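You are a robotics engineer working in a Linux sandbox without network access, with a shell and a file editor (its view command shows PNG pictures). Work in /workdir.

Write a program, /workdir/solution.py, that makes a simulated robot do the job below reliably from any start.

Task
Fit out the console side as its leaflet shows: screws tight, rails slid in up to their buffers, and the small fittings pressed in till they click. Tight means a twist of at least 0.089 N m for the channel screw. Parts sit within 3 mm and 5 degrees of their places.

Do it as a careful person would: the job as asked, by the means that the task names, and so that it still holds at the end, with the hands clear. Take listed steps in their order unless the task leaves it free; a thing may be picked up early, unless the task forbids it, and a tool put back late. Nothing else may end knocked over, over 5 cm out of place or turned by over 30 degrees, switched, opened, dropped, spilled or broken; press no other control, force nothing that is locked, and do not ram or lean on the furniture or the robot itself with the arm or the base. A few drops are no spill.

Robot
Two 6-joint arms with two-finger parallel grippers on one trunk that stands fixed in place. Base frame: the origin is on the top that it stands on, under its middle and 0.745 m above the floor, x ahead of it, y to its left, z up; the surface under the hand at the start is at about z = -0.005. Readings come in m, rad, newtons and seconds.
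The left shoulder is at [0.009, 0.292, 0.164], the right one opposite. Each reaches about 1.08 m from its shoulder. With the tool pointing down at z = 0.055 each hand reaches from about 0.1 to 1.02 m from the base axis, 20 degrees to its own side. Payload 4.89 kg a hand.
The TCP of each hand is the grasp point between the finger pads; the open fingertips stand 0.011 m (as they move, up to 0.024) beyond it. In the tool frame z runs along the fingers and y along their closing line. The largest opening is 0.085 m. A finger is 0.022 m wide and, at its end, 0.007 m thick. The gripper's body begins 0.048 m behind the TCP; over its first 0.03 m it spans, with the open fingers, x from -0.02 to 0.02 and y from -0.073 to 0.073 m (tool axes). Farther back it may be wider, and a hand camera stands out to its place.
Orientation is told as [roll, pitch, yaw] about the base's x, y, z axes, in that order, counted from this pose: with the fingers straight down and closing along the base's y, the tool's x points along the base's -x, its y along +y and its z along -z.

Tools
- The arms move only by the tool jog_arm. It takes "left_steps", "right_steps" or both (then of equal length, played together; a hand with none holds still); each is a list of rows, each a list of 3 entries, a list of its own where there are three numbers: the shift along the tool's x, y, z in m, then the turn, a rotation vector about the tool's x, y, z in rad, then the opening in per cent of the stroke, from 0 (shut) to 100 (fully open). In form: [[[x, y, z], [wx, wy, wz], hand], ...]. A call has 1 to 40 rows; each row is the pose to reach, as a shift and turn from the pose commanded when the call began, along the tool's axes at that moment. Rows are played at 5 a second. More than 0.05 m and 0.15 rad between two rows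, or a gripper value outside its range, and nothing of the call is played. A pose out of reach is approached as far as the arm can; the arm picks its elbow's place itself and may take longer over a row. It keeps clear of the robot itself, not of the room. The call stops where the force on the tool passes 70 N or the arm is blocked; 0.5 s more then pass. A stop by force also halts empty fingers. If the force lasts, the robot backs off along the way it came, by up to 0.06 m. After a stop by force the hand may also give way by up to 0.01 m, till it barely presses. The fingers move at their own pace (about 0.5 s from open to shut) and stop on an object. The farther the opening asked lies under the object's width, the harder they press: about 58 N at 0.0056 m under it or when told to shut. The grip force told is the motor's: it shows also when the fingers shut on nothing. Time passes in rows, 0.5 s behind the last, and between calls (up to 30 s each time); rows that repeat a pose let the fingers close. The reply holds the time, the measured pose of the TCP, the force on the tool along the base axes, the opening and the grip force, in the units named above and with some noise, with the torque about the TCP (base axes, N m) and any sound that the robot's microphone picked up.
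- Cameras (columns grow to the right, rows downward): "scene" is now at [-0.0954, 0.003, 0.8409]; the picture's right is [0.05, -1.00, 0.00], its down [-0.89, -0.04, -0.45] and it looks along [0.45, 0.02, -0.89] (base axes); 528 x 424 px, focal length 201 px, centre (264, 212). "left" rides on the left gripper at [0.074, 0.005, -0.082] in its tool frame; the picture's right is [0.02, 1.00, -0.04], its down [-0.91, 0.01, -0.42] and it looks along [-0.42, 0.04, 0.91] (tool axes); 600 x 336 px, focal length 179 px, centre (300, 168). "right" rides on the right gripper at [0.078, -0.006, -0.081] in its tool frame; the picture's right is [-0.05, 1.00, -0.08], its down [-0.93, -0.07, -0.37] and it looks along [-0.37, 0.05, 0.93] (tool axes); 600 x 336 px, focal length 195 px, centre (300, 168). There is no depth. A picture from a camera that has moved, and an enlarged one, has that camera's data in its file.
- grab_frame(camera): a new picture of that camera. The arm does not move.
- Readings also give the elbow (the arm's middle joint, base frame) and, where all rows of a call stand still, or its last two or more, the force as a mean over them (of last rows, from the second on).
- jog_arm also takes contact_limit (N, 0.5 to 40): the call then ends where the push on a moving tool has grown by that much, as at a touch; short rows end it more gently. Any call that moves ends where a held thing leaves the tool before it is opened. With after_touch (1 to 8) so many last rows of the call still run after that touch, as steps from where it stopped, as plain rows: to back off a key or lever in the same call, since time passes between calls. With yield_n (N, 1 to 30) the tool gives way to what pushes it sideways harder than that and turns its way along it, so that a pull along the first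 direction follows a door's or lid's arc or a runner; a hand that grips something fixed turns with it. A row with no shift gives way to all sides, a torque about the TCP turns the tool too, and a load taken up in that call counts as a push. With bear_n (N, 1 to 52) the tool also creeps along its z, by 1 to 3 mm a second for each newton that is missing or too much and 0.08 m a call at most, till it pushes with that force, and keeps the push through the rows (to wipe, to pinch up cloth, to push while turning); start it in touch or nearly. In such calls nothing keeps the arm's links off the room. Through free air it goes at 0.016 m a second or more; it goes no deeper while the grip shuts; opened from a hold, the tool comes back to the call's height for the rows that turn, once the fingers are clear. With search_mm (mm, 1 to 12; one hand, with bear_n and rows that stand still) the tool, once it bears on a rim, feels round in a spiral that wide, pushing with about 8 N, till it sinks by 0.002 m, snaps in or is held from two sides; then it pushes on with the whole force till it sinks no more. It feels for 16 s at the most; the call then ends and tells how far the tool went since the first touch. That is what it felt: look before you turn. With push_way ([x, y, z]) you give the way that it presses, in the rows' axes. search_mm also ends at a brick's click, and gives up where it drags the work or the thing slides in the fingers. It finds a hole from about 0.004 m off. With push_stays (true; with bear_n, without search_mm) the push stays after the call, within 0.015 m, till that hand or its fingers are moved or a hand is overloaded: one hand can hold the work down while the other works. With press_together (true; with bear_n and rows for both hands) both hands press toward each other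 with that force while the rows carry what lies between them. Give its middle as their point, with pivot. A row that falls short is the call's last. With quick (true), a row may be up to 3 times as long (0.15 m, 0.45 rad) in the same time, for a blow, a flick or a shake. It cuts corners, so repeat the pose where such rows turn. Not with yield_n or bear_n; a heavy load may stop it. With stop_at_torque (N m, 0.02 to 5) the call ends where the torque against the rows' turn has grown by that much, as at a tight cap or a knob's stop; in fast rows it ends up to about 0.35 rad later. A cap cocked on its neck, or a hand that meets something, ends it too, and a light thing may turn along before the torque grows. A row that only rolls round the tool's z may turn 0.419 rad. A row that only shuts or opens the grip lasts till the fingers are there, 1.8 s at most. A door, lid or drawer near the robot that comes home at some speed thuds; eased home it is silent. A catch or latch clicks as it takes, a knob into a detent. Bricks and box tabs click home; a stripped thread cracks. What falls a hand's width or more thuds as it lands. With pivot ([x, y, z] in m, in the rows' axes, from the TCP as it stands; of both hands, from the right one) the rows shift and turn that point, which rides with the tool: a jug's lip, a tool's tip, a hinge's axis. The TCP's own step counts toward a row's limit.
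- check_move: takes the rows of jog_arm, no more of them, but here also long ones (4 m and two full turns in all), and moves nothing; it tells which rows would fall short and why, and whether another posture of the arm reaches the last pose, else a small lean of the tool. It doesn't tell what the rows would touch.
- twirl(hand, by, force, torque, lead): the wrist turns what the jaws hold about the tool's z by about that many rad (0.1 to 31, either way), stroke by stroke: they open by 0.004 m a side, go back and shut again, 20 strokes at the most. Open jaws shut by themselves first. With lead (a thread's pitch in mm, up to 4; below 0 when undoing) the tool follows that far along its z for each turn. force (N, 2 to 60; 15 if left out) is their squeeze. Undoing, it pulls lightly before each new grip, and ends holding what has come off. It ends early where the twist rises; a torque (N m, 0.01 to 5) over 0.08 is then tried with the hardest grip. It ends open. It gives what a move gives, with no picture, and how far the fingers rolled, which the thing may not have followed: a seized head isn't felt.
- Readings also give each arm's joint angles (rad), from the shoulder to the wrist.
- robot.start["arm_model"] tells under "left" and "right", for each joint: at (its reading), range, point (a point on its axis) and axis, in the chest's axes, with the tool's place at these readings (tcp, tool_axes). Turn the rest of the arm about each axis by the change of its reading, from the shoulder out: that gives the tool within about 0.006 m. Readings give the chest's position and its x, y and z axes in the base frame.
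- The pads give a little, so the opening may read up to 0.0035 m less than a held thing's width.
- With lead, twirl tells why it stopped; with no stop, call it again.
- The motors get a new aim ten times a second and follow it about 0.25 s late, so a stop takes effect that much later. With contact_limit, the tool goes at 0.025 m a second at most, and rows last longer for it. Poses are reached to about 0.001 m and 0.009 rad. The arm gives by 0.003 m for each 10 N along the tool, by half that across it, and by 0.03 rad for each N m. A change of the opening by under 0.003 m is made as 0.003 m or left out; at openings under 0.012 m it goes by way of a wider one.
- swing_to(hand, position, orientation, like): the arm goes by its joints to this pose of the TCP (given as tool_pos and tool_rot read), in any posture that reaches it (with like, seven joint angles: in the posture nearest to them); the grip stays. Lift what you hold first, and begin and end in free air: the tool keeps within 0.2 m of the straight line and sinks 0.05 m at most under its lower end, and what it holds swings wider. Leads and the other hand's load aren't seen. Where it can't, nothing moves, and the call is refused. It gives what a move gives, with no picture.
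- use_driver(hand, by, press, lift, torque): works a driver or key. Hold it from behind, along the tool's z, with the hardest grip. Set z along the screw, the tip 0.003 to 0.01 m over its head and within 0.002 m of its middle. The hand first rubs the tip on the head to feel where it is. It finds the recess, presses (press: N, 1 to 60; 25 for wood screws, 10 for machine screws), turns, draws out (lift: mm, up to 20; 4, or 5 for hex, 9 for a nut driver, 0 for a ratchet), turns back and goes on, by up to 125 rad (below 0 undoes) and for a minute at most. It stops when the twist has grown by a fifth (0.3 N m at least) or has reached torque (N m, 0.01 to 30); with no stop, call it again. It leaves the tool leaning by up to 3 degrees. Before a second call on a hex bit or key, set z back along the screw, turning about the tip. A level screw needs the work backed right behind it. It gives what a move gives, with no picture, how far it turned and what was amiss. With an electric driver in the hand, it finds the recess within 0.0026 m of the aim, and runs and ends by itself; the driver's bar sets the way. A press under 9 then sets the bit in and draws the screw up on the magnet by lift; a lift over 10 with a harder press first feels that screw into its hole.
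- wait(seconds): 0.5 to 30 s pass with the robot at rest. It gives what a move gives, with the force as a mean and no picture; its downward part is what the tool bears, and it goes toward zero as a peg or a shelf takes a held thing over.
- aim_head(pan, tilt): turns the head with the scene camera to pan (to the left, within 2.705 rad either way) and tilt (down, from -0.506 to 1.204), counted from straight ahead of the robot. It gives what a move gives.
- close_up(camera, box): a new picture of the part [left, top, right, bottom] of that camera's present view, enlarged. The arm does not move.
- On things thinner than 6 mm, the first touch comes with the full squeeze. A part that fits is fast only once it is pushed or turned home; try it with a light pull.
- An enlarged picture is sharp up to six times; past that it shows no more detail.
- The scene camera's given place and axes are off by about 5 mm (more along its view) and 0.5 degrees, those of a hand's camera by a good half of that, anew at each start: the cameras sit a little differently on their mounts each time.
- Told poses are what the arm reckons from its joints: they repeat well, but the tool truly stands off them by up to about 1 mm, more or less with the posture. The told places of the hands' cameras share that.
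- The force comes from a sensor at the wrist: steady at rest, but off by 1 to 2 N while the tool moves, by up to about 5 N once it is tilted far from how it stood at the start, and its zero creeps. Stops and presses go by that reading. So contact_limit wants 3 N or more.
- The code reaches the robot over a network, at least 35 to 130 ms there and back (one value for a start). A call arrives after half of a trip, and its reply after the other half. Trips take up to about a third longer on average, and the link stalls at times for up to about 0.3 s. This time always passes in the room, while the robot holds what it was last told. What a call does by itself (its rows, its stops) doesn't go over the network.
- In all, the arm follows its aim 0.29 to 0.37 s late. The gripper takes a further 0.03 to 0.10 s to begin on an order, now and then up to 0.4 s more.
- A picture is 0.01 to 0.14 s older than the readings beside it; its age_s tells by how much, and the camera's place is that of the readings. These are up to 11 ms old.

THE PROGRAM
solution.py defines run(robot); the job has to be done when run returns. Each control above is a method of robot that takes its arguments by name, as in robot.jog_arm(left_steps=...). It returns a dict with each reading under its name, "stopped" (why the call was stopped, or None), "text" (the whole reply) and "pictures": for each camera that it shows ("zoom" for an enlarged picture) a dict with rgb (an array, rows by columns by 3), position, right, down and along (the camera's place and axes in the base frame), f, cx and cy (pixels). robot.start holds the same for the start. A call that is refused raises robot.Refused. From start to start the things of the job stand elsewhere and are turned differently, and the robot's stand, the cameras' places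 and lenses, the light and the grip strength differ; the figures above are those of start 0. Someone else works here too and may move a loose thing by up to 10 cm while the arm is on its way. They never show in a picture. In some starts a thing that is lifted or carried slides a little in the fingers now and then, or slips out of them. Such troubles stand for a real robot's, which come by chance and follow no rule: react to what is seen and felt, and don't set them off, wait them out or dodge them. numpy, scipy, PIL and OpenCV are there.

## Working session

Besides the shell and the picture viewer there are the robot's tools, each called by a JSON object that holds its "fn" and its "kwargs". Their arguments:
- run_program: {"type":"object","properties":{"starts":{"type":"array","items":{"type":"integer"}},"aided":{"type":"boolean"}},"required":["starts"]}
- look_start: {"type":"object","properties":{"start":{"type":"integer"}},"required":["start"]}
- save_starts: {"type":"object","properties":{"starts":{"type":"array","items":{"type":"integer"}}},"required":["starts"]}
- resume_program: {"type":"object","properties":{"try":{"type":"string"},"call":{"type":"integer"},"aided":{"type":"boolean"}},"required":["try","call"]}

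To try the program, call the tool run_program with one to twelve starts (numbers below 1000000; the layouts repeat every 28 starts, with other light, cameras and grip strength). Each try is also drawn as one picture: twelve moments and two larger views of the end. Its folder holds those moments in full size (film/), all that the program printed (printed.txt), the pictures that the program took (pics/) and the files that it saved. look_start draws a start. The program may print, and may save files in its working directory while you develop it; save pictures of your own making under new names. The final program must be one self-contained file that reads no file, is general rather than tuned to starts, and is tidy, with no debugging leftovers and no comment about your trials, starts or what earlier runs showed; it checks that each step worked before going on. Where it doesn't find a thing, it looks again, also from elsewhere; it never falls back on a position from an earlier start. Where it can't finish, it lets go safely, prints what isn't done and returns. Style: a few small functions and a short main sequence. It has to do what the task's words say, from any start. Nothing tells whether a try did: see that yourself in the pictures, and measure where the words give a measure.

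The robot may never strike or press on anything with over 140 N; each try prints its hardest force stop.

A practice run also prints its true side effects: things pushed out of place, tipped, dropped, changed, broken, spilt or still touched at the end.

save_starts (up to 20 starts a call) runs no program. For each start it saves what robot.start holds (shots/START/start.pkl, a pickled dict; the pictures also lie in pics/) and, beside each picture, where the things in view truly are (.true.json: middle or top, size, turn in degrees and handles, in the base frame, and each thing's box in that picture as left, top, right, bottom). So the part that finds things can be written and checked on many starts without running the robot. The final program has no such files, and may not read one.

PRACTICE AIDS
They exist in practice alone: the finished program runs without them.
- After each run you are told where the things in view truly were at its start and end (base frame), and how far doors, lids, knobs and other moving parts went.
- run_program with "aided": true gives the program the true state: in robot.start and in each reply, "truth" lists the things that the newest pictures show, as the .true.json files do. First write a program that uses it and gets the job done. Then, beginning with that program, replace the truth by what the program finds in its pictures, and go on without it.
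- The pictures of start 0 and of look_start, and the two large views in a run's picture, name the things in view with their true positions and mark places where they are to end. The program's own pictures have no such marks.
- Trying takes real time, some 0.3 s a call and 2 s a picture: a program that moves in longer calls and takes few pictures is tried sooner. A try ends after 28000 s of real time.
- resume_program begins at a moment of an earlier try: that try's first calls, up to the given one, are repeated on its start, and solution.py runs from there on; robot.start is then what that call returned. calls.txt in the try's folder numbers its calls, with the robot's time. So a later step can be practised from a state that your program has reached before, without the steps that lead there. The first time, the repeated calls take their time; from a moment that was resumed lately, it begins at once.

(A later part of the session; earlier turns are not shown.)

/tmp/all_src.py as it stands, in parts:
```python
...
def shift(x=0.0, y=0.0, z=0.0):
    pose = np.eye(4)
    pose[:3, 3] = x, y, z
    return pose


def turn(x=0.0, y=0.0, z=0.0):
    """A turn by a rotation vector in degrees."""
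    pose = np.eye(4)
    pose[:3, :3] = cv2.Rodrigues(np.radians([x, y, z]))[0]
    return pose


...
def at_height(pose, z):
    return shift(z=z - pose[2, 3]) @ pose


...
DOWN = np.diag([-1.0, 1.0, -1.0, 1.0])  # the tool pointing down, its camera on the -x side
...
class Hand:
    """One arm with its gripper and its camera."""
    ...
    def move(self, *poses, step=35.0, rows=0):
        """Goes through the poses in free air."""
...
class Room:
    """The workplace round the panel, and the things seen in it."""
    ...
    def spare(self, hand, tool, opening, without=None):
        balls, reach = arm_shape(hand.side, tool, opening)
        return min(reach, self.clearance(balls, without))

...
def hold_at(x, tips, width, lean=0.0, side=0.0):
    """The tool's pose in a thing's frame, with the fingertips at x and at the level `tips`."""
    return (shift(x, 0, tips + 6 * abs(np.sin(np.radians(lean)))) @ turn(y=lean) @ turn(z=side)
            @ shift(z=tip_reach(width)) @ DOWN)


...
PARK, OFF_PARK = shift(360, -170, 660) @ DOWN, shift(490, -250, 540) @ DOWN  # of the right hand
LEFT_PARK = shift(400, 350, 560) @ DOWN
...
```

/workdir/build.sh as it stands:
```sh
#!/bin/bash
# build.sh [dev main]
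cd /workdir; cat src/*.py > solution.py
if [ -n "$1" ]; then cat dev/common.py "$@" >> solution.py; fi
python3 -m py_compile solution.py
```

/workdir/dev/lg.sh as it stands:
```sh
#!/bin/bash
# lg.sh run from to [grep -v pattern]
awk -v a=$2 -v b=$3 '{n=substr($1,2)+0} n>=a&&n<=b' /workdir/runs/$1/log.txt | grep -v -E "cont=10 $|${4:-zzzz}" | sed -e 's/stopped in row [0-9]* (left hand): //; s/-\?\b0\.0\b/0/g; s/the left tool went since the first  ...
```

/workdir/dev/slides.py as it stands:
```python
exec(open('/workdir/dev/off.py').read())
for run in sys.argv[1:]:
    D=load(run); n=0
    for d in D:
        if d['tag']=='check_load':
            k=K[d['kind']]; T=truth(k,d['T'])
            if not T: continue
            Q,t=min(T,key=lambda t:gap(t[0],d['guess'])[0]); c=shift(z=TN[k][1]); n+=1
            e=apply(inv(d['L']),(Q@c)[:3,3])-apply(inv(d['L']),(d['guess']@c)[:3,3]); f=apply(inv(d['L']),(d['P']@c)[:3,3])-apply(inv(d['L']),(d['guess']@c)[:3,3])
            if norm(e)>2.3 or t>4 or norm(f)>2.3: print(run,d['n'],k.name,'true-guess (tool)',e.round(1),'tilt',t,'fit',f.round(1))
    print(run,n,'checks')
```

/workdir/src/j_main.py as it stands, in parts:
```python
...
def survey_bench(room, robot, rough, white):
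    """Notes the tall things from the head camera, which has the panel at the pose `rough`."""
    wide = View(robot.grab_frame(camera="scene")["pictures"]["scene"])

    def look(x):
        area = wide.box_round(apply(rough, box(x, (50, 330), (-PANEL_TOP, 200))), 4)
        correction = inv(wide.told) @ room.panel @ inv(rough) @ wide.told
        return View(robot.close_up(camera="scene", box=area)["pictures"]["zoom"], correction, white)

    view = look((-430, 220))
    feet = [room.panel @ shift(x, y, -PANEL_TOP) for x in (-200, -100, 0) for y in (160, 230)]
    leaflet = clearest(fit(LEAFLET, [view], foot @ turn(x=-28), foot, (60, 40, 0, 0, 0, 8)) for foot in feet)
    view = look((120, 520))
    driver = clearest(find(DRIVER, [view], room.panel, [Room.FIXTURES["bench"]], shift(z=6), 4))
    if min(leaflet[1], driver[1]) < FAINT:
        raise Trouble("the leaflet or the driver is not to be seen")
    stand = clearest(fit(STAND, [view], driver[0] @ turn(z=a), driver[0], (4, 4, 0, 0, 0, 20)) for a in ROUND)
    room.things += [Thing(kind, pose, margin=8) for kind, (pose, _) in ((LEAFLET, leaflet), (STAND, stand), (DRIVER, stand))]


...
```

{"fn": "run_program", "kwargs": {"starts": [1,2,4,5,7,8,9,10,11,13], "aided": true}}

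```text
start 1: the program ran to its end; ended at 41 s after 32 calls; force stops 0; side effects: none; picture: runs/033_start1/film.png
truly, at the start (base frame, m): runner channel middle [0.182, 0.4, 0.003], turned -87.0 degrees; runner rail middle [0.348, 0.404, 0.012], turned -99.0 degrees; runner channel middle [0.274, 0.405, 0.003], turned -94.0 degrees; runner rail middle [0.426, 0.404, 0.012], turned -85.0 degrees; runner buffer middle [0.281, -0.175, 0.017], turned -84.0 degrees; release catch middle [0.321, -0.199, 0.011], turned -91.0 degrees; panel clip middle [0.276, -0.258, 0.011], turned -1.0 degrees; runner buffer middle [0.266, -0.215, 0.017], turned -86.0 degrees; release catch middle [0.319, -0.289, 0.011], turned -91.0 degrees; panel clip middle [0.274, -0.323, 0.011], turned -1.0 degrees; electric cross screwdriver middle [0.509, -0.27, 0.149], turned -129.0 degrees; way bar (green end pushed in: it drives in; red: o middle [0.505, -0.267, 0.099], slid to 0.005 (shut -0.005, open 0.005); cross screwdriver middle [0.562, -0.205, 0.091], turned -129.0 degrees; electric cross screwdriver shaft middle [0.51, -0.27, 0.046], turned to 0.1 degrees (shut 0.0, open 360.0); tool block middle [0.537, -0.237, 0.025], turned -129.0 degrees; console side middle [0.307, 0.072, 0.023], turned -91.0 degrees
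truly, at the end (base frame, m): runner channel middle [0.182, 0.4, 0.003], turned -87.0 degrees; runner rail middle [0.348, 0.404, 0.012], turned -99.0 degrees; runner channel middle [0.274, 0.405, 0.003], turned -94.0 degrees; runner rail middle [0.426, 0.404, 0.012], turned -85.0 degrees; runner buffer middle [0.281, -0.175, 0.017], turned -84.0 degrees; release catch middle [0.321, -0.199, 0.011], turned -91.0 degrees; panel clip middle [0.276, -0.258, 0.011], turned -1.0 degrees; runner buffer middle [0.266, -0.215, 0.017], turned -86.0 degrees; release catch middle [0.319, -0.289, 0.011], turned -91.0 degrees; panel clip middle [0.274, -0.323, 0.011], turned -1.0 degrees
truly, parts that move: way bar (green end pushed in: it drives in; red: o slides from -5 (shut) to 5 (open) mm: 5 at the start, 5 to 5 on the way, 5 at the end; electric cross screwdriver shaft turns from 0 (shut) to 360 (open) degrees: 0.1 at the start, 0.1 to 0.1 on the way, 0.1 at the end
#32  for P,q in sorted(F,key=lambda r:-r[1])[:9] if q>.3])
  File "solution.py", line 645, in find
    for place, score in likely_places(kind, views, panel @ shift(z=low[2]), ground, size, count):
                        ~~~~~~~~~~~~~^^^^^^^^^^^^^^^^^^^^^^^^^^^^^^^^^^^^^^^^^^^^^^^^^^^^^^^^^^^
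  File "solution.py", line 613, in likely_places
    cell, level = min(size[:2]) / 8, panel[2, 3] + ground[1][2]
                                                   ~~~~~~^^^
IndexError: list index out of range

calls 32 cpu 2 real 26

start 2: the program ran to its end; ended at 44 s after 32 calls; force stops 0; side effects: none; picture: runs/033_start2/film.png
truly, at the start (base frame, m): runner channel middle [0.212, 0.383, 0.004], turned -90.0 degrees; runner rail middle [0.359, 0.39, 0.014], turned -90.0 degrees; runner channel middle [0.276, 0.39, 0.004], turned -92.0 degrees; runner rail middle [0.432, 0.368, 0.014], turned -86.0 degrees; runner buffer middle [0.315, -0.165, 0.018], turned -72.0 degrees; release catch middle [0.335, -0.216, 0.013], turned -90.0 degrees; panel clip middle [0.291, -0.277, 0.013], turned 0.0 degrees; runner buffer middle [0.295, -0.206, 0.018], turned -89.0 degrees; release catch middle [0.336, -0.306, 0.013], turned -90.0 degrees; panel clip middle [0.292, -0.342, 0.013], turned 0.0 degrees; fluted dowel middle [0.2, -0.162, 0.011], turned -90.0 degrees; fluted dowel middle [0.2, -0.202, 0.011], turned -90.0 degrees; fluted dowel middle [0.2, -0.242, 0.011], turned -90.0 degrees; fluted dowel middle [0.201, -0.282, 0.011], turned -90.0 degrees; fluted dowel middle [0.201, -0.322, 0.011], turned -90.0 degrees; fluted dowel middle [0.201, -0.362, 0.011], turned -90.0 degrees
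truly, at the end (base frame, m): runner channel middle [0.212, 0.383, 0.004], turned -90.0 degrees; runner rail middle [0.359, 0.39, 0.014], turned -90.0 degrees; runner channel middle [0.276, 0.39, 0.004], turned -92.0 degrees; runner rail middle [0.432, 0.368, 0.014], turned -86.0 degrees; runner buffer middle [0.315, -0.165, 0.018], turned -72.0 degrees; release catch middle [0.335, -0.216, 0.013], turned -90.0 degrees; panel clip middle [0.291, -0.277, 0.013], turned 0.0 degrees; runner buffer middle [0.295, -0.206, 0.018], turned -89.0 degrees; release catch middle [0.336, -0.306, 0.013], turned -90.0 degrees; panel clip middle [0.292, -0.342, 0.013], turned 0.0 degrees
truly, parts that move: way bar (green end pushed in: it drives in; red: o slides from -5 (shut) to 5 (open) mm: 5 at the start, 5 to 5 on the way, 5 at the end
#32  for P,q in sorted(F,key=lambda r:-r[1])[:9] if q>.3])
  File "solution.py", line 645, in find
    for place, score in likely_places(kind, views, panel @ shift(z=low[2]), ground, size, count):
                        ~~~~~~~~~~~~~^^^^^^^^^^^^^^^^^^^^^^^^^^^^^^^^^^^^^^^^^^^^^^^^^^^^^^^^^^^
  File "solution.py", line 613, in likely_places
    cell, level = min(size[:2]) / 8, panel[2, 3] + ground[1][2]
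                                                   ~~~~~~^^^
IndexError: list index out of range

calls 32 cpu 2 real 28

start 4: the program ran to its end; ended at 40 s after 32 calls; force stops 0; side effects: none; picture: runs/033_start4/film.png
truly, at the start (base frame, m): runner channel middle [0.186, 0.399, 0.004], turned -81.0 degrees; runner rail middle [0.324, 0.408, 0.013], turned -81.0 degrees; runner channel middle [0.256, 0.406, 0.004], turned -85.0 degrees; runner rail middle [0.398, 0.459, 0.012], turned -62.0 degrees; runner buffer middle [0.265, -0.145, 0.018], turned -86.0 degrees; release catch middle [0.327, -0.193, 0.012], turned -87.0 degrees; panel clip middle [0.287, -0.256, 0.012], turned 3.0 degrees; runner buffer middle [0.284, -0.185, 0.018], turned -95.0 degrees; release catch middle [0.332, -0.283, 0.012], turned -87.0 degrees; panel clip middle [0.29, -0.32, 0.012], turned 3.0 degrees; electric cross screwdriver middle [0.441, -0.323, 0.15], turned -72.0 degrees; way bar (green end pushed in: it drives in; red: o middle [0.437, -0.325, 0.1], slid to 0.005 (shut -0.005, open 0.005); cross screwdriver middle [0.416, -0.243, 0.092], turned -72.0 degrees; electric cross screwdriver shaft middle [0.442, -0.323, 0.046], turned to 0.1 degrees (shut 0.0, open 360.0); tool block middle [0.429, -0.282, 0.026], turned -72.0 degrees; console side leaflet middle [0.584, 0.176, 0.124], turned -92.0 degrees
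truly, at the end (base frame, m): runner channel middle [0.186, 0.399, 0.004], turned -81.0 degrees; runner rail middle [0.324, 0.408, 0.013], turned -81.0 degrees; runner channel middle [0.256, 0.406, 0.004], turned -85.0 degrees; runner rail middle [0.398, 0.459, 0.012], turned -62.0 degrees; runner buffer middle [0.265, -0.145, 0.018], turned -86.0 degrees; release catch middle [0.327, -0.193, 0.012], turned -87.0 degrees; panel clip middle [0.287, -0.256, 0.012], turned 3.0 degrees; runner buffer middle [0.284, -0.185, 0.018], turned -95.0 degrees; release catch middle [0.332, -0.283, 0.012], turned -87.0 degrees; panel clip middle [0.29, -0.32, 0.012], turned 3.0 degrees
truly, parts that move: way bar (green end pushed in: it drives in; red: o slides from -5 (shut) to 5 (open) mm: 5 at the start, 5 to 5 on the way, 5 at the end; electric cross screwdriver shaft turns from 0 (shut) to 360 (open) degrees: 0.1 at the start, 0.1 to 0.1 on the way, 0.1 at the end
#32  for P,q in sorted(F,key=lambda r:-r[1])[:9] if q>.3])
  File "solution.py", line 645, in find
    for place, score in likely_places(kind, views, panel @ shift(z=low[2]), ground, size, count):
                        ~~~~~~~~~~~~~^^^^^^^^^^^^^^^^^^^^^^^^^^^^^^^^^^^^^^^^^^^^^^^^^^^^^^^^^^^
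  File "solution.py", line 613, in likely_places
    cell, level = min(size[:2]) / 8, panel[2, 3] + ground[1][2]
                                                   ~~~~~~^^^
IndexError: list index out of range

calls 32 cpu 2 real 26

start 5: the program ran to its end; ended at 42 s after 32 calls; force stops 0; side effects: none; picture: runs/033_start5/film.png
truly, at the start (base frame, m): runner channel middle [0.234, 0.343, 0.009], turned -95.0 degrees; runner rail middle [0.427, 0.362, 0.018], turned -87.0 degrees; runner channel middle [0.344, 0.316, 0.009], turned -95.0 degrees; runner rail middle [0.492, 0.3, 0.018], turned -96.0 degrees; runner buffer middle [0.266, -0.221, 0.023], turned -87.0 degrees; release catch middle [0.304, -0.266, 0.017], turned -98.0 degrees; panel clip middle [0.252, -0.32, 0.017], turned -8.0 degrees; runner buffer middle [0.257, -0.273, 0.023], turned -88.0 degrees; release catch middle [0.291, -0.356, 0.017], turned -98.0 degrees; panel clip middle [0.243, -0.384, 0.017], turned -8.0 degrees; cross screwdriver middle [0.448, -0.322, 0.097], turned -109.0 degrees; electric cross screwdriver middle [0.42, -0.401, 0.155], turned -109.0 degrees; console side leaflet middle [0.608, 0.065, 0.129], turned -94.0 degrees; way bar (green end pushed in: it drives in; red: o middle [0.415, -0.4, 0.105], slid to 0.005 (shut -0.005, open 0.005); console side middle [0.323, 0.004, 0.029], turned -98.0 degrees; tool block middle [0.435, -0.361, 0.031], turned -109.0 degrees
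truly, at the end (base frame, m): runner channel middle [0.234, 0.343, 0.009], turned -95.0 degrees; runner rail middle [0.427, 0.362, 0.018], turned -87.0 degrees; runner channel middle [0.344, 0.316, 0.009], turned -95.0 degrees; runner rail middle [0.492, 0.3, 0.018], turned -96.0 degrees; runner buffer middle [0.266, -0.221, 0.023], turned -87.0 degrees; release catch middle [0.304, -0.266, 0.017], turned -98.0 degrees; panel clip middle [0.252, -0.32, 0.017], turned -8.0 degrees; runner buffer middle [0.257, -0.273, 0.023], turned -88.0 degrees; release catch middle [0.291, -0.356, 0.017], turned -98.0 degrees; panel clip middle [0.243, -0.384, 0.017], turned -8.0 degrees
truly, parts that move: way bar (green end pushed in: it drives in; red: o slides from -5 (shut) to 5 (open) mm: 5 at the start, 5 to 5 on the way, 5 at the end; electric cross screwdriver shaft turns from 0 (shut) to 360 (open) degrees: 0.1 at the start, 0.1 to 0.1 on the way, 0.1 at the end
#32  for P,q in sorted(F,key=lambda r:-r[1])[:9] if q>.3])
  File "solution.py", line 645, in find
    for place, score in likely_places(kind, views, panel @ shift(z=low[2]), ground, size, count):
                        ~~~~~~~~~~~~~^^^^^^^^^^^^^^^^^^^^^^^^^^^^^^^^^^^^^^^^^^^^^^^^^^^^^^^^^^^
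  File "solution.py", line 613, in likely_places
    cell, level = min(size[:2]) / 8, panel[2, 3] + ground[1][2]
                                                   ~~~~~~^^^
IndexError: list index out of range

calls 32 cpu 2 real 27

start 7: the program ran to its end; ended at 40 s after 32 calls; force stops 0; side effects: none; picture: runs/033_start7/film.png
truly, at the start (base frame, m): runner channel middle [0.131, 0.214, 0.007], turned -76.0 degrees; runner rail middle [0.311, 0.271, 0.016], turned -68.0 degrees; runner channel middle [0.222, 0.248, 0.007], turned -73.0 degrees; runner rail middle [0.376, 0.282, 0.016], turned -75.0 degrees; runner buffer middle [0.372, -0.319, 0.021], turned -75.0 degrees; release catch middle [0.423, -0.326, 0.015], turned -76.0 degrees; panel clip middle [0.395, -0.395, 0.015], turned 14.0 degrees; runner buffer middle [0.376, -0.352, 0.021], turned -74.0 degrees; release catch middle [0.445, -0.413, 0.015], turned -76.0 degrees; panel clip middle [0.411, -0.458, 0.015], turned 14.0 degrees; channel screw middle [0.326, -0.319, 0.012], turned -76.0 degrees; channel screw middle [0.338, -0.368, 0.012], turned -76.0 degrees; channel screw middle [0.351, -0.416, 0.012], turned -76.0 degrees; channel screw middle [0.363, -0.465, 0.012], turned -76.0 degrees; fluted dowel middle [0.278, -0.305, 0.013], turned -76.0 degrees; fluted dowel middle [0.288, -0.344, 0.013], turned -76.0 degrees
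truly, at the end (base frame, m): runner channel middle [0.131, 0.214, 0.007], turned -76.0 degrees; runner rail middle [0.311, 0.271, 0.016], turned -68.0 degrees; runner channel middle [0.222, 0.248, 0.007], turned -73.0 degrees; runner rail middle [0.376, 0.282, 0.016], turned -75.0 degrees; runner buffer middle [0.372, -0.319, 0.021], turned -75.0 degrees; release catch middle [0.423, -0.326, 0.015], turned -76.0 degrees; panel clip middle [0.395, -0.395, 0.015], turned 14.0 degrees; runner buffer middle [0.376, -0.352, 0.021], turned -74.0 degrees; release catch middle [0.445, -0.413, 0.015], turned -76.0 degrees; panel clip middle [0.411, -0.458, 0.015], turned 14.0 degrees; channel screw middle [0.326, -0.319, 0.012], turned -76.0 degrees; channel screw middle [0.338, -0.368, 0.012], turned -76.0 degrees; channel screw middle [0.351, -0.416, 0.012], turned -76.0 degrees; channel screw middle [0.363, -0.465, 0.012], turned -76.0 degrees; fluted dowel middle [0.278, -0.305, 0.013], turned -76.0 degrees; fluted dowel middle [0.288, -0.344, 0.013], turned -76.0 degrees
#32  for P,q in sorted(F,key=lambda r:-r[1])[:9] if q>.3])
  File "solution.py", line 645, in find
    for place, score in likely_places(kind, views, panel @ shift(z=low[2]), ground, size, count):
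                        ~~~~~~~~~~~~~^^^^^^^^^^^^^^^^^^^^^^^^^^^^^^^^^^^^^^^^^^^^^^^^^^^^^^^^^^^
  File "solution.py", line 613, in likely_places
    cell, level = min(size[:2]) / 8, panel[2, 3] + ground[1][2]
                                                   ~~~~~~^^^
IndexError: list index out of range

calls 32 cpu 2 real 27

start 8: the program ran to its end; ended at 41 s after 32 calls; force stops 0; side effects: none; picture: runs/033_start8/film.png
truly, at the start (base frame, m): runner channel middle [0.2, 0.369, 0.009], turned -86.0 degrees; runner rail middle [0.366, 0.391, 0.018], turned -86.0 degrees; runner channel middle [0.29, 0.381, 0.009], turned -84.0 degrees; runner rail middle [0.462, 0.416, 0.018], turned -90.0 degrees; runner buffer middle [0.368, -0.18, 0.023], turned -68.0 degrees; release catch middle [0.404, -0.216, 0.017], turned -84.0 degrees; panel clip middle [0.366, -0.28, 0.017], turned 6.0 degrees; runner buffer middle [0.367, -0.231, 0.023], turned -97.0 degrees; release catch middle [0.413, -0.305, 0.017], turned -84.0 degrees; panel clip middle [0.373, -0.345, 0.017], turned 6.0 degrees; fluted dowel middle [0.263, -0.175, 0.015], turned -84.0 degrees; fluted dowel middle [0.268, -0.215, 0.015], turned -84.0 degrees; fluted dowel middle [0.272, -0.255, 0.015], turned -84.0 degrees; fluted dowel middle [0.276, -0.295, 0.015], turned -84.0 degrees; electric cross screwdriver middle [0.495, -0.336, 0.155], turned -99.0 degrees; way bar (green end pushed in: it drives in; red: o middle [0.49, -0.335, 0.105], slid to 0.005 (shut -0.005, open 0.005)
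truly, at the end (base frame, m): runner channel middle [0.2, 0.369, 0.009], turned -86.0 degrees; runner rail middle [0.366, 0.391, 0.018], turned -86.0 degrees; runner channel middle [0.29, 0.381, 0.009], turned -84.0 degrees; runner rail middle [0.462, 0.416, 0.018], turned -90.0 degrees; runner buffer middle [0.368, -0.18, 0.023], turned -68.0 degrees; release catch middle [0.404, -0.216, 0.017], turned -84.0 degrees; panel clip middle [0.366, -0.28, 0.017], turned 6.0 degrees; runner buffer middle [0.367, -0.231, 0.023], turned -97.0 degrees; release catch middle [0.413, -0.305, 0.017], turned -84.0 degrees; panel clip middle [0.373, -0.345, 0.017], turned 6.0 degrees
truly, parts that move: way bar (green end pushed in: it drives in; red: o slides from -5 (shut) to 5 (open) mm: 5 at the start, 5 to 5 on the way, 5 at the end; electric cross screwdriver shaft turns from 0 (shut) to 360 (open) degrees: 0.1 at the start, 0.1 to 0.1 on the way, 0.1 at the end
#32  for P,q in sorted(F,key=lambda r:-r[1])[:9] if q>.3])
  File "solution.py", line 645, in find
    for place, score in likely_places(kind, views, panel @ shift(z=low[2]), ground, size, count):
                        ~~~~~~~~~~~~~^^^^^^^^^^^^^^^^^^^^^^^^^^^^^^^^^^^^^^^^^^^^^^^^^^^^^^^^^^^
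  File "solution.py", line 613, in likely_places
    cell, level = min(size[:2]) / 8, panel[2, 3] + ground[1][2]
                                                   ~~~~~~^^^
IndexError: list index out of range

calls 32 cpu 2 real 27

start 9: the program ran to its end; ended at 42 s after 32 calls; force stops 0; side effects: none; picture: runs/033_start9/film.png
truly, at the start (base frame, m): runner channel middle [0.241, 0.362, 0.008], turned -86.0 degrees; runner rail middle [0.397, 0.344, 0.018], turned -91.0 degrees; runner channel middle [0.319, 0.356, 0.008], turned -93.0 degrees; runner rail middle [0.482, 0.33, 0.018], turned -109.0 degrees; runner buffer middle [0.269, -0.195, 0.022], turned -102.0 degrees; release catch middle [0.307, -0.25, 0.017], turned -97.0 degrees; panel clip middle [0.257, -0.304, 0.017], turned -7.0 degrees; runner buffer middle [0.271, -0.237, 0.022], turned -123.0 degrees; release catch middle [0.297, -0.339, 0.017], turned -97.0 degrees; panel clip middle [0.249, -0.369, 0.017], turned -7.0 degrees; channel screw middle [0.22, -0.209, 0.014], turned -97.0 degrees; channel screw middle [0.214, -0.259, 0.014], turned -97.0 degrees; electric cross screwdriver middle [0.501, -0.309, 0.155], turned -69.0 degrees; way bar (green end pushed in: it drives in; red: o middle [0.496, -0.31, 0.104], slid to 0.005 (shut -0.005, open 0.005); cross screwdriver middle [0.472, -0.23, 0.097], turned -69.0 degrees; console side leaflet middle [0.614, 0.11, 0.128], turned -95.0 degrees
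truly, at the end (base frame, m): runner channel middle [0.241, 0.362, 0.008], turned -86.0 degrees; runner rail middle [0.397, 0.344, 0.018], turned -91.0 degrees; runner channel middle [0.319, 0.356, 0.008], turned -93.0 degrees; runner rail middle [0.482, 0.33, 0.018], turned -109.0 degrees; runner buffer middle [0.269, -0.195, 0.022], turned -102.0 degrees; release catch middle [0.307, -0.25, 0.017], turned -97.0 degrees; panel clip middle [0.257, -0.304, 0.017], turned -7.0 degrees; runner buffer middle [0.271, -0.237, 0.022], turned -123.0 degrees; release catch middle [0.297, -0.339, 0.017], turned -97.0 degrees; panel clip middle [0.249, -0.369, 0.017], turned -7.0 degrees; channel screw middle [0.22, -0.209, 0.014], turned -97.0 degrees
truly, parts that move: way bar (green end pushed in: it drives in; red: o slides from -5 (shut) to 5 (open) mm: 5 at the start, 5 to 5 on the way, 5 at the end
#32  for P,q in sorted(F,key=lambda r:-r[1])[:9] if q>.3])
  File "solution.py", line 645, in find
    for place, score in likely_places(kind, views, panel @ shift(z=low[2]), ground, size, count):
                        ~~~~~~~~~~~~~^^^^^^^^^^^^^^^^^^^^^^^^^^^^^^^^^^^^^^^^^^^^^^^^^^^^^^^^^^^
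  File "solution.py", line 613, in likely_places
    cell, level = min(size[:2]) / 8, panel[2, 3] + ground[1][2]
                                                   ~~~~~~^^^
IndexError: list index out of range

calls 32 cpu 2 real 26

start 10: the program ran to its end; ended at 43 s after 32 calls; force stops 0; side effects: none; picture: runs/033_start10/film.png
truly, at the start (base frame, m): runner channel middle [0.223, 0.373, 0.012], turned -102.0 degrees; runner rail middle [0.395, 0.355, 0.021], turned -90.0 degrees; runner channel middle [0.328, 0.355, 0.012], turned -95.0 degrees; runner rail middle [0.503, 0.328, 0.017], turned -95.0 degrees; runner buffer middle [0.286, -0.196, 0.025], turned -95.0 degrees; release catch middle [0.312, -0.239, 0.02], turned -96.0 degrees; panel clip middle [0.262, -0.295, 0.02], turned -6.0 degrees; runner buffer middle [0.267, -0.246, 0.025], turned -90.0 degrees; release catch middle [0.303, -0.329, 0.02], turned -96.0 degrees; panel clip middle [0.256, -0.359, 0.02], turned -6.0 degrees; electric cross screwdriver middle [0.453, -0.353, 0.158], turned -117.0 degrees; way bar (green end pushed in: it drives in; red: o middle [0.449, -0.351, 0.107], slid to 0.005 (shut -0.005, open 0.005); console side leaflet middle [0.623, 0.132, 0.131], turned -98.0 degrees; cross screwdriver middle [0.493, -0.279, 0.1], turned -117.0 degrees; electric cross screwdriver shaft middle [0.454, -0.353, 0.054], turned to 0.1 degrees (shut 0.0, open 360.0); tool block middle [0.474, -0.315, 0.034], turned -117.0 degrees
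truly, at the end (base frame, m): runner channel middle [0.223, 0.373, 0.012], turned -102.0 degrees; runner rail middle [0.395, 0.355, 0.021], turned -90.0 degrees; runner channel middle [0.328, 0.355, 0.012], turned -95.0 degrees; runner rail middle [0.503, 0.328, 0.017], turned -95.0 degrees; runner buffer middle [0.286, -0.196, 0.025], turned -95.0 degrees; release catch middle [0.312, -0.239, 0.02], turned -96.0 degrees; panel clip middle [0.262, -0.295, 0.02], turned -6.0 degrees; runner buffer middle [0.267, -0.246, 0.025], turned -90.0 degrees; release catch middle [0.303, -0.329, 0.02], turned -96.0 degrees; panel clip middle [0.256, -0.359, 0.02], turned -6.0 degrees
truly, parts that move: way bar (green end pushed in: it drives in; red: o slides from -5 (shut) to 5 (open) mm: 5 at the start, 5 to 5 on the way, 5 at the end; electric cross screwdriver shaft turns from 0 (shut) to 360 (open) degrees: 0.1 at the start, 0.1 to 0.1 on the way, 0.1 at the end
#32  for P,q in sorted(F,key=lambda r:-r[1])[:9] if q>.3])
  File "solution.py", line 645, in find
    for place, score in likely_places(kind, views, panel @ shift(z=low[2]), ground, size, count):
                        ~~~~~~~~~~~~~^^^^^^^^^^^^^^^^^^^^^^^^^^^^^^^^^^^^^^^^^^^^^^^^^^^^^^^^^^^
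  File "solution.py", line 613, in likely_places
    cell, level = min(size[:2]) / 8, panel[2, 3] + ground[1][2]
                                                   ~~~~~~^^^
IndexError: list index out of range

calls 32 cpu 2 real 28

start 11: the program ran to its end; ended at 40 s after 32 calls; force stops 0; side effects: none; picture: runs/033_start11/film.png
truly, at the start (base frame, m): runner channel middle [0.18, 0.397, 0.01], turned -97.0 degrees; runner rail middle [0.35, 0.411, 0.019], turned -79.0 degrees; runner channel middle [0.272, 0.41, 0.01], turned -84.0 degrees; runner rail middle [0.442, 0.391, 0.019], turned -97.0 degrees; runner buffer middle [0.296, -0.137, 0.023], turned -99.0 degrees; release catch middle [0.32, -0.196, 0.018], turned -90.0 degrees; panel clip middle [0.276, -0.256, 0.018], turned 0.0 degrees; runner buffer middle [0.278, -0.182, 0.023], turned -98.0 degrees; release catch middle [0.32, -0.286, 0.018], turned -90.0 degrees; panel clip middle [0.275, -0.321, 0.018], turned 0.0 degrees; channel screw middle [0.228, -0.166, 0.015], turned -90.0 degrees; channel screw middle [0.228, -0.216, 0.015], turned -90.0 degrees; fluted dowel middle [0.184, -0.301, 0.016], turned -90.0 degrees; fluted dowel middle [0.184, -0.341, 0.016], turned -90.0 degrees; console side leaflet middle [0.59, 0.162, 0.13], turned -84.0 degrees; electric cross screwdriver middle [0.52, -0.228, 0.156], turned -106.0 degrees
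truly, at the end (base frame, m): runner channel middle [0.18, 0.397, 0.01], turned -97.0 degrees; runner rail middle [0.35, 0.411, 0.019], turned -79.0 degrees; runner channel middle [0.272, 0.41, 0.01], turned -84.0 degrees; runner rail middle [0.442, 0.391, 0.019], turned -97.0 degrees; runner buffer middle [0.296, -0.137, 0.023], turned -99.0 degrees; release catch middle [0.32, -0.196, 0.018], turned -90.0 degrees; panel clip middle [0.276, -0.256, 0.018], turned 0.0 degrees; runner buffer middle [0.278, -0.182, 0.023], turned -98.0 degrees; release catch middle [0.32, -0.286, 0.018], turned -90.0 degrees; panel clip middle [0.275, -0.321, 0.018], turned 0.0 degrees
truly, parts that move: way bar (green end pushed in: it drives in; red: o slides from -5 (shut) to 5 (open) mm: 5 at the start, 5 to 5 on the way, 5 at the end; electric cross screwdriver shaft turns from 0 (shut) to 360 (open) degrees: 0.1 at the start, 0.1 to 0.1 on the way, 0.1 at the end
#32  for P,q in sorted(F,key=lambda r:-r[1])[:9] if q>.3])
  File "solution.py", line 645, in find
    for place, score in likely_places(kind, views, panel @ shift(z=low[2]), ground, size, count):
                        ~~~~~~~~~~~~~^^^^^^^^^^^^^^^^^^^^^^^^^^^^^^^^^^^^^^^^^^^^^^^^^^^^^^^^^^^
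  File "solution.py", line 613, in likely_places
    cell, level = min(size[:2]) / 8, panel[2, 3] + ground[1][2]
                                                   ~~~~~~^^^
IndexError: list index out of range

calls 32 cpu 2 real 25

start 13: the program ran to its end; ended at 43 s after 32 calls; force stops 0; side effects: none; picture: runs/033_start13/film.png
truly, at the start (base frame, m): runner channel middle [0.19, 0.402, 0.008], turned -100.0 degrees; runner rail middle [0.361, 0.406, 0.018], turned -83.0 degrees; runner channel middle [0.279, 0.4, 0.008], turned -89.0 degrees; runner rail middle [0.448, 0.381, 0.018], turned -103.0 degrees; runner buffer middle [0.273, -0.138, 0.022], turned -103.0 degrees; release catch middle [0.317, -0.2, 0.017], turned -92.0 degrees; panel clip middle [0.271, -0.259, 0.017], turned -2.0 degrees; runner buffer middle [0.273, -0.199, 0.022], turned -92.0 degrees; release catch middle [0.315, -0.29, 0.017], turned -92.0 degrees; panel clip middle [0.27, -0.324, 0.017], turned -2.0 degrees; electric cross screwdriver middle [0.532, -0.249, 0.155], turned -107.0 degrees; console side leaflet middle [0.614, 0.131, 0.128], turned -92.0 degrees; way bar (green end pushed in: it drives in; red: o middle [0.528, -0.247, 0.104], slid to 0.005 (shut -0.005, open 0.005); cross screwdriver middle [0.558, -0.169, 0.097], turned -107.0 degrees; electric cross screwdriver shaft middle [0.533, -0.249, 0.051], turned to 0.1 degrees (shut 0.0, open 360.0); tool block middle [0.546, -0.208, 0.031], turned -107.0 degrees
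truly, at the end (base frame, m): runner channel middle [0.19, 0.402, 0.008], turned -100.0 degrees; runner rail middle [0.361, 0.406, 0.018], turned -83.0 degrees; runner channel middle [0.279, 0.4, 0.008], turned -89.0 degrees; runner rail middle [0.448, 0.381, 0.018], turned -103.0 degrees; runner buffer middle [0.273, -0.138, 0.022], turned -103.0 degrees; release catch middle [0.317, -0.2, 0.017], turned -92.0 degrees; panel clip middle [0.271, -0.259, 0.017], turned -2.0 degrees; runner buffer middle [0.273, -0.199, 0.022], turned -92.0 degrees; release catch middle [0.315, -0.29, 0.017], turned -92.0 degrees; panel clip middle [0.27, -0.324, 0.017], turned -2.0 degrees
truly, parts that move: way bar (green end pushed in: it drives in; red: o slides from -5 (shut) to 5 (open) mm: 5 at the start, 5 to 5 on the way, 5 at the end; electric cross screwdriver shaft turns from 0 (shut) to 360 (open) degrees: 0.1 at the start, 0.1 to 0.1 on the way, 0.1 at the end
#32  for P,q in sorted(F,key=lambda r:-r[1])[:9] if q>.3])
  File "solution.py", line 645, in find
    for place, score in likely_places(kind, views, panel @ shift(z=low[2]), ground, size, count):
                        ~~~~~~~~~~~~~^^^^^^^^^^^^^^^^^^^^^^^^^^^^^^^^^^^^^^^^^^^^^^^^^^^^^^^^^^^
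  File "solution.py", line 613, in likely_places
    cell, level = min(size[:2]) / 8, panel[2, 3] + ground[1][2]
                                                   ~~~~~~^^^
IndexError: list index out of range

calls 32 cpu 2 real 26
```

```bash
cd /workdir && sed -i 's/room.panel, \[Room.FIXTURES\["bench"\]\], shift/room.panel, Room.FIXTURES["bench"], shift/' src/j_main.py && grep -n "find(" src/*.py && ./build.sh dev/log.py; python3 -m pyflakes solution.py 2>/dev/null | head
```

```text
src/d_sight.py:186:def find(kind, views, panel, ground, rest, count):
src/g_fetch.py:34:                 for result in find(kind, pair[:1] if long else pair, room.panel, ground, rest, 3 * count + 4)]
src/j_main.py:22:    driver = clearest(find(DRIVER, [view], room.panel, Room.FIXTURES["bench"], shift(z=6), 4))
```

{"fn": "run_program", "kwargs": {"starts": [5], "aided": true}}

```text
start 5: the program ran to its end; ended at 2936 s after 4467 calls; force stops 0; side effects: none; picture: runs/034_start5/film.png
truly, at the start (base frame, m): runner channel middle [0.234, 0.343, 0.009], turned -95.0 degrees; runner rail middle [0.427, 0.362, 0.018], turned -87.0 degrees; runner channel middle [0.344, 0.316, 0.009], turned -95.0 degrees; runner rail middle [0.492, 0.3, 0.018], turned -96.0 degrees; runner buffer middle [0.266, -0.221, 0.023], turned -87.0 degrees; release catch middle [0.304, -0.266, 0.017], turned -98.0 degrees; panel clip middle [0.252, -0.32, 0.017], turned -8.0 degrees; runner buffer middle [0.257, -0.273, 0.023], turned -88.0 degrees; release catch middle [0.291, -0.356, 0.017], turned -98.0 degrees; panel clip middle [0.243, -0.384, 0.017], turned -8.0 degrees; cross screwdriver middle [0.448, -0.322, 0.097], turned -109.0 degrees; electric cross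 screwdriver middle [0.42, -0.401, 0.155], turned -109.0 degrees; console side leaflet middle [0.608, 0.065, 0.129], turned -94.0 degrees; way bar (green end pushed in: it drives in; red: o middle [0.415, -0.4, 0.105], slid to 0.005 (shut -0.005, open 0.005); console side middle [0.323, 0.004, 0.029], turned -98.0 degrees; tool block middle [0.435, -0.361, 0.031], turned -109.0 degrees
truly, at the end (base frame, m): runner channel middle [0.37, 0.019, 0.042], turned -98.0 degrees; runner rail middle [0.371, 0.029, 0.054], turned -98.0 degrees; runner channel middle [0.281, 0.031, 0.042], turned -98.0 degrees; runner rail middle [0.282, 0.042, 0.054], turned -98.0 degrees; runner buffer middle [0.265, -0.08, 0.051], turned -98.0 degrees; release catch middle [0.289, 0.092, 0.058], turned -98.0 degrees; panel clip middle [0.259, -0.119, 0.043], turned 81.0 degrees; runner buffer middle [0.354, -0.093, 0.051], turned -98.0 degrees; release catch middle [0.378, 0.078, 0.058], turned -98.0 degrees; panel clip middle [0.348, -0.132, 0.043], turned 82.0 degrees; electric cross screwdriver middle [0.419, -0.398, 0.155], turned -109.0 degrees; cross screwdriver middle [0.448, -0.322, 0.097], turned -109.0 degrees; console side middle [0.322, 0.004, 0.029], turned -98.0 degrees; tool block middle [0.434, -0.361, 0.031], turned -109.0 degrees
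truly, parts that move: way bar (green end pushed in: it drives in; red: o slides from -5 (shut) to 5 (open) mm: 5 at the start, 5 to 5 on the way, 5 at the end; electric cross screwdriver shaft turns from 0 (shut) to 360 (open) degrees: 0.1 at the start, 0.1 to 0.1 on the way, 0.1 at the end
#825 no plan dowel
#853 not taken dowel w18.0 False
#1034 no plan dowel
#1044 not taken dowel w18.0 False
#1067 not taken dowel w18.0 False
#1248 no plan dowel
#1258 not taken dowel w18.0 False
#1275 not taken dowel w18.0 False
#1299 not taken dowel w18.0 False
#1476 no plan dowel
#1498 not taken dowel w18.0 False
#1679 no plan dowel
#1679 TROUBLE the dowel cannot be gripped
#1691 not taken dowel w18.0 False
#1702 not taken dowel w18.0 False
#1713 not taken dowel w18.0 False
#1736 not taken dowel w18.0 False
#1917 no plan dowel
#1939 not taken dowel w18.0 False
#2120 no plan dowel
#2130 not taken dowel w18.0 False
#2141 not taken dowel w18.0 False
#2340 no plan dowel
#2350 not taken dowel w18.0 False
#2361 not taken dowel w18.0 False
#2362 TROUBLE the dowel cannot be gripped
#2374 not taken dowel w18.0 False
#2397 not taken dowel w18.0 False
#2578 no plan dowel
#2588 not taken dowel w18.0 False
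#2599 not taken dowel w18.0 False
#2798 no plan dowel
#2820 not taken dowel w18.0 False
#2831 not taken dowel w18.0 False
#3012 no plan dowel
#3210 no plan dowel
#3408 no plan dowel
#3430 not taken dowel w18.0 False
#3431 TROUBLE the dowel cannot be gripped
#3613 no plan dowel
#3623 not taken dowel w18.0 False
#3634 not taken dowel w18.0 False
#3657 not taken dowel w18.0 False
#3838 no plan dowel
#3860 not taken dowel w18.0 False
#4041 no plan dowel
#4239 no plan dowel
#4249 not taken dowel w18.0 False
#4272 not taken dowel w18.0 False
#4453 no plan dowel
#4463 not taken dowel w18.0 False
#4464 TROUBLE the dowel cannot be gripped
Stopped: the dowel cannot be gripped. Not done: the fitting of each dowel.
calls 4467 cpu 1041 real 3756
```

```bash
cd /workdir; W=200 dev/lg.sh 034_start5 0 860 'height|jog|check_load|PART| spot ' | grep -v -E "PLAN (channel|screw|buffer|rail|catch|clip)|inspect"; python3 dev/slides.py 034_start5
```

```text
#28 cal right [321.9 3.3 37.6 0 0 -98.3] [-1.9 -0.3 10.4 0 0 -0.1] [1.04 1. 0.96]
#32 find driver 1.03[386 153] 1.02[386 153]
#32 bench leaflet[514 70 -94] tool stand[419 -403 -109] driver[419 -403 -109]
#57 cal left [322.1 3.5 38.4 0 0 -98.1] [-0.3 0.2 0.8 0 0 0.1] [1.04 1. 0.96]
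#63 find buffer 0.91[230 -24] 0.87[282 -26]
#63 find buffer 0.91[230 -25] 0.87[282 -26]
#63 find catch 0.76[360 20] 0.73[270 20]
#63 find catch 0.76[360 20] 0.73[270 20]
#63 find clip 0.40[330 -24]
#63 find clip 0.48[394 -24] 0.40[330 -24]
#63 find screw 1.03[240 -72] 0.98[290 -72] 0.95[340 -72] 0.91[390 -72] 0.82[277 -36] 0.75[234 -13] 0.75[237 -33] 0.70[292 -34] 0.70[226 -36]
#63 find screw 1.08[290 -72] 1.00[340 -72] 0.98[240 -72] 0.98[390 -72] 0.78[237 -33] 0.73[234 -12] 0.72[292 -34] 0.72[277 -36] 0.59[272 -16]
#63 find dowel 0.75[374 -115] 0.68[295 -116] 0.66[334 -115] 0.61[214 -115] 0.54[254 -116] 0.40[316 -27] 0.36[343 -27]
#63 find dowel 0.71[214 -115] 0.68[254 -116] 0.66[334 -115] 0.57[376 -117] 0.55[295 -115] 0.51[217 -19] 0.34[221 -32] 0.31[347 -136] 0.31[316 -26]
#69 find rail 1.37[-370 53] 1.15[-317 126] 0.36[-317 -145] 0.32[-319 -31]
#69 find rail 1.39[-369 52] 1.32[-318 125] 0.57[-183 305] 0.48[-321 -31] 0.44[-156 284] 0.43[-153 285] 0.40[-300 259] 0.39[-300 219] 0.33[-220 278]
#69 find channel 1.59[-323 -135] 1.21[-313 -23] 0.76[-309 134] 0.49[-366 58] 0.36[-349 -234] 0.34[-416 -243]
#69 find channel 1.54[-312 -23] 0.55[-311 127] 0.54[-366 53] 0.53[-223 234] 0.52[-148 297] 0.51[-202 234] 0.39[-595 222]
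#209 PLAN driver at [389 153 -37 0 0 79] hold [0 0 195 0 0 0] seat [0 -0 90]
#221 check_bit driver 0.80 [-3.7 0 2.0 0 1.0 0] true[3.4 0.3 -0.9 -89.6]t0
#222 check_bit bit 0.58 [6.7 0 0.1 0 -2.0 0] 
#224 driver heard: click | turned: 0 | stopped: the twist has grown [-0.13, 0.01, 0.08]
#228 check_bit driver 1.20 [-3.9 0 0.4 0 1.2 0] true[2.3 0.9 -1.4 -90.0]t1
#229 check_bit bit 1.29 [3.9 0 0 0 -1.1 0] 
#231 driver heard: click | turned: 0 | stopped: the twist has grown [-0.16, -0.06, 0.08]
#235 check_bit driver 1.28 [1.0 0 -0.3 0 0.1 0] true[0.1 0.1 -1.2 -89.9]t1
#236 check_bit bit 0.93 [-0.5 0 0 0 0.1 0] 
#238 driver heard: click | turned: 0 | stopped: the twist has grown [-0.07, -0.06, 0.08]
#242 check_bit driver 1.04 [0.2 0 -0.1 0 0.2 0] true[0.4 0.2 -1.6 -90.1]t1
#243 check_bit bit 1.07 [-0.9 0 0 0 0.3 0] 
#245 driver heard: click | turned: 0 | stopped: the twist has grown [-0.05, 0.04, 0.09]
#455 PLAN dowel at [214 -115 -38 0 0 15] hold [0 0 42 0 0 0] seat [-110 107 30]
#485 PLAN dowel at [254 -116 -38 0 0 15] hold [0 0 42 0 0 0] seat [0 107 30]
#516 PLAN dowel at [295 -116 -38 0 0 15] hold [0 0 42 0 0 0] seat [110 107 30]
#548 PLAN dowel at [334 -115 -38 0 0 0] hold [0 0 42 0 0 0] seat [-110 -107 0]
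#615 PLAN dowel at [374 -115 -38 0 0 -15] hold [-8 0 43 0 -20 0] seat [0 -107 0]
#651 find dowel 0.46[417 -117]
#651 find dowel 0.46[417 -117] 0.38[219 -24] 0.35[269 -24] 0.35[215 -113]
#825 !! no plan dowel
#831 find dowel 0.46[417 -117] 0.36[391 -135] 0.31[332 40] 0.31[295 -113]
#831 find dowel 0.37[220 -24] 0.37[296 -113] 0.36[390 -135] 0.34[335 -113] 0.34[377 -135] 0.33[332 40] 0.33[209 39] 0.32[216 -113] 0.32[255 -113]
#837 find dowel 0.64[417 -115] 0.34[219 -23] 0.31[270 -23] 0.31[267 -141] 0.31[242 -141]
#837 find dowel 0.56[416 -115] 0.34[280 18] 0.33[349 18] 0.32[421 -109] 0.31[242 -141] 0.30[317 39]
#843 find dowel 0.56[421 -115] 0.56[415 -115] 0.37[192 -9] 0.35[350 11] 0.33[253 39]
#843 find dowel 0.61[415 -115] 0.56[421 -116] 0.33[253 39] 0.33[350 11]
#849 find dowel 0.48[417 -117] 0.36[215 -112] 0.35[295 -113] 0.35[334 -113] 0.35[255 -113] 0.32[334 40] 0.31[210 40] 0.30[269 -24]
#849 find dowel 0.50[255 -113] 0.48[417 -117] 0.46[296 -113] 0.39[215 -112] 0.37[334 -113] 0.36[334 40] 0.34[208 40] 0.31[269 -24] 0.31[220 -24]
#850 PLAN dowel at [255 -113 -38 0 0 15] hold [0 0 42 0 0 0] seat [110 -107 30]
#853 !! not taken dowel w18.0 False
#860 find dowel 0.43[417 -117] 0.33[296 -114] 0.32[387 -136]
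#860 find dowel 0.43[417 -117] 0.39[296 -113] 0.37[255 -113] 0.35[220 -24] 0.34[215 -113] 0.33[305 40] 0.31[270 -24] 0.30[376 -136]
034_start5 528 dowel true-guess (tool) [ 0.   0.3 -0. ] tilt 0 fit [ 0.  -0.5 -6.2]
034_start5 19 checks
```

```bash
cd /workdir && cat > dev/t3.py <<'E'
def trial(robot):
    import re
    L,R=Hand(robot,'left'),Hand(robot,'right')
    L.move(at_height(L.aim,360),at_height(LEFT_PARK,400),LEFT_PARK); R.move(at_height(OFF_PARK,330),OFF_PARK,PARK)
    L.move(shift(380,150,330)@DOWN,shift(340,-100,200)@DOWN)
    PN=shift(322.1,3.5,38.4)@turn(z=-98.1); room=Room(PN); P=PN@shift(415,-115,-38); print(P[:3,3]); why={}
    def scan(P,leans):
      for lean in leans:
        row=''
        for toward in (-30,0,15,30,45,60,90):
            for side in (0,180):
                tool=shift(*P[:3,3])@turn(z=toward)@hold_at(0,18,8,lean,side)
                t=robot.check_move(left_steps=[L.row(p) for p in (shift(340,-100,160)@shift(*-tool[:3,3])@tool,tool@shift(z=-70),tool)])['text']
                ok='every row is in reach' in t; row+=('+' if room.spare(L,tool,18)>0 else 'o') if ok else '.'
                if not ok: why.setdefault(re.sub(r'[-0-9.]+','N',t)[:200],(lean,toward,side,t[:330]))
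            row+=' '
        print(lean,row)
    scan(P,(0,20,30,45,55,65))
    for v in list(why.values())[:4]: print(v)
E
./build.sh dev/log.py dev/t3.py; W=170 dev/lg.sh 034_start5 548 614 'height'
```

```text
#548 PLAN dowel at [334 -115 -38 0 0 0] hold [0 0 42 0 0 0] seat [-110 -107 0]
#551 spot dowel 1.19 [1.1 0 0 0 0 0] true[0.3 0.5 -0.4]t0
#553 spot dowel 1.20 [0.1 0 0 0 0 0] true[0.2 0.4 -0.4]t0
#560 check_load dowel 1.19 [0 -0.3 0 0 0 0] true[-0.2 0.8 0]t1
#562 jog l [-110.2 -106.4 -1.6] F [-0 0 -0] w8.1 cont=5 touch
#563 jog l [-110.7 -106.9 -7.4] F [0 -0 -0] w8.1 bear=10 sear=3 went: [-0.0025, 0.001, -0.0052] | it sank and bears again, or is held from two sides
#564 jog l [-110.7 -106.9 -7.4] F [1 2 10] w8.1 bear=10 
#565 jog l [-110.7 -106.9 -8.0] F [-1 1 20] w8.1 bear=20 
#572 jog l [-109.7 -107.0 46.5] F [-0 -0 0] w0.0 cont=6 touch
#573 jog l [-109.5 -107.0 46.2] F [0 -0 10] w0.0 bear=10 
#574 jog l [-109.3 -106.7 46.0] F [-1 1 20] w0.0 bear=20 
#575 jog l [-110.0 -107.3 40.7] F [2 -0 25] w0.0 bear=30 heard: snap
#577 PART dowel
```

{"fn": "run_program", "kwargs": {"starts": [5], "aided": true}}

```text
start 5: the program ran to its end; ended at 21 s after 87 calls; force stops 0; side effects: none; picture: runs/035_start5/film.png
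truly, at the start (base frame, m): runner channel middle [0.234, 0.343, 0.009], turned -95.0 degrees; runner rail middle [0.427, 0.362, 0.018], turned -87.0 degrees; runner channel middle [0.344, 0.316, 0.009], turned -95.0 degrees; runner rail middle [0.492, 0.3, 0.018], turned -96.0 degrees; runner buffer middle [0.266, -0.221, 0.023], turned -87.0 degrees; release catch middle [0.304, -0.266, 0.017], turned -98.0 degrees; panel clip middle [0.252, -0.32, 0.017], turned -8.0 degrees; runner buffer middle [0.257, -0.273, 0.023], turned -88.0 degrees; release catch middle [0.291, -0.356, 0.017], turned -98.0 degrees; panel clip middle [0.243, -0.384, 0.017], turned -8.0 degrees; cross screwdriver middle [0.448, -0.322, 0.097], turned -109.0 degrees; electric cross screwdriver middle [0.42, -0.401, 0.155], turned -109.0 degrees; console side leaflet middle [0.608, 0.065, 0.129], turned -94.0 degrees; way bar (green end pushed in: it drives in; red: o middle [0.415, -0.4, 0.105], slid to 0.005 (shut -0.005, open 0.005); console side middle [0.323, 0.004, 0.029], turned -98.0 degrees; tool block middle [0.435, -0.361, 0.031], turned -109.0 degrees
truly, at the end (base frame, m): runner channel middle [0.234, 0.343, 0.009], turned -95.0 degrees; runner rail middle [0.427, 0.362, 0.018], turned -87.0 degrees; runner channel middle [0.344, 0.316, 0.009], turned -95.0 degrees; runner rail middle [0.492, 0.3, 0.018], turned -96.0 degrees; runner buffer middle [0.266, -0.221, 0.023], turned -87.0 degrees; release catch middle [0.304, -0.266, 0.017], turned -98.0 degrees; panel clip middle [0.252, -0.32, 0.017], turned -8.0 degrees; runner buffer middle [0.257, -0.273, 0.023], turned -88.0 degrees; release catch middle [0.291, -0.356, 0.017], turned -98.0 degrees; panel clip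 middle [0.243, -0.384, 0.017], turned -8.0 degrees; console side middle [0.323, 0.004, 0.029], turned -98.0 degrees; cross screwdriver middle [0.448, -0.322, 0.097], turned -109.0 degrees; electric cross screwdriver middle [0.42, -0.401, 0.155], turned -109.0 degrees; way bar (green end pushed in: it drives in; red: o middle [0.415, -0.4, 0.105], slid to 0.005 (shut -0.005, open 0.005); tool block middle [0.435, -0.361, 0.031], turned -109.0 degrees; console side leaflet middle [0.608, 0.065, 0.129], turned -94.0 degrees
truly, parts that move: way bar (green end pushed in: it drives in; red: o slides from -5 (shut) to 5 (open) mm: 5 at the start, 5 to 5 on the way, 5 at the end; electric cross screwdriver shaft turns from 0 (shut) to 360 (open) degrees: 0.1 at the start, 0.1 to 0.1 on the way, 0.1 at the end
[ 149.77 -391.16    0.4 ]
0 .. .. .. .. .. .. .. 
20 .. .. .. .. .. .. .. 
30 .. .. .. .. .. .. .. 
45 .. .. ++ .. .. .. .. 
55 .. .. +o .. .. .. .. 
65 .. .. +o +o .. .. .. 
(0, -30, 0, 'left hand would fall short: row 2, 3 (row 2: the arm would meet the other arm; short by 0.067 m and 0.0 rad; no clear posture reaches the last pose from here)')
(0, -30, 180, 'left hand would fall short: row 1, 2, 3 (row 1: joint 6 at its end (1 is at the shoulder); short by 0.006 m and 0.401 rad; no clear posture reaches the last pose from here)')
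(20, -30, 0, 'left hand would fall short: row 3 (row 3: the arm would meet the other arm; short by 0.07 m and 0.0 rad; no clear posture reaches the last pose from here)')
(20, 15, 180, "left hand would fall short: row 3 (row 3: the arm would meet the robot's body; short by 0.023 m and 0.0 rad; no clear posture reaches the last pose from here)")
calls 87 cpu 0 real 19
```

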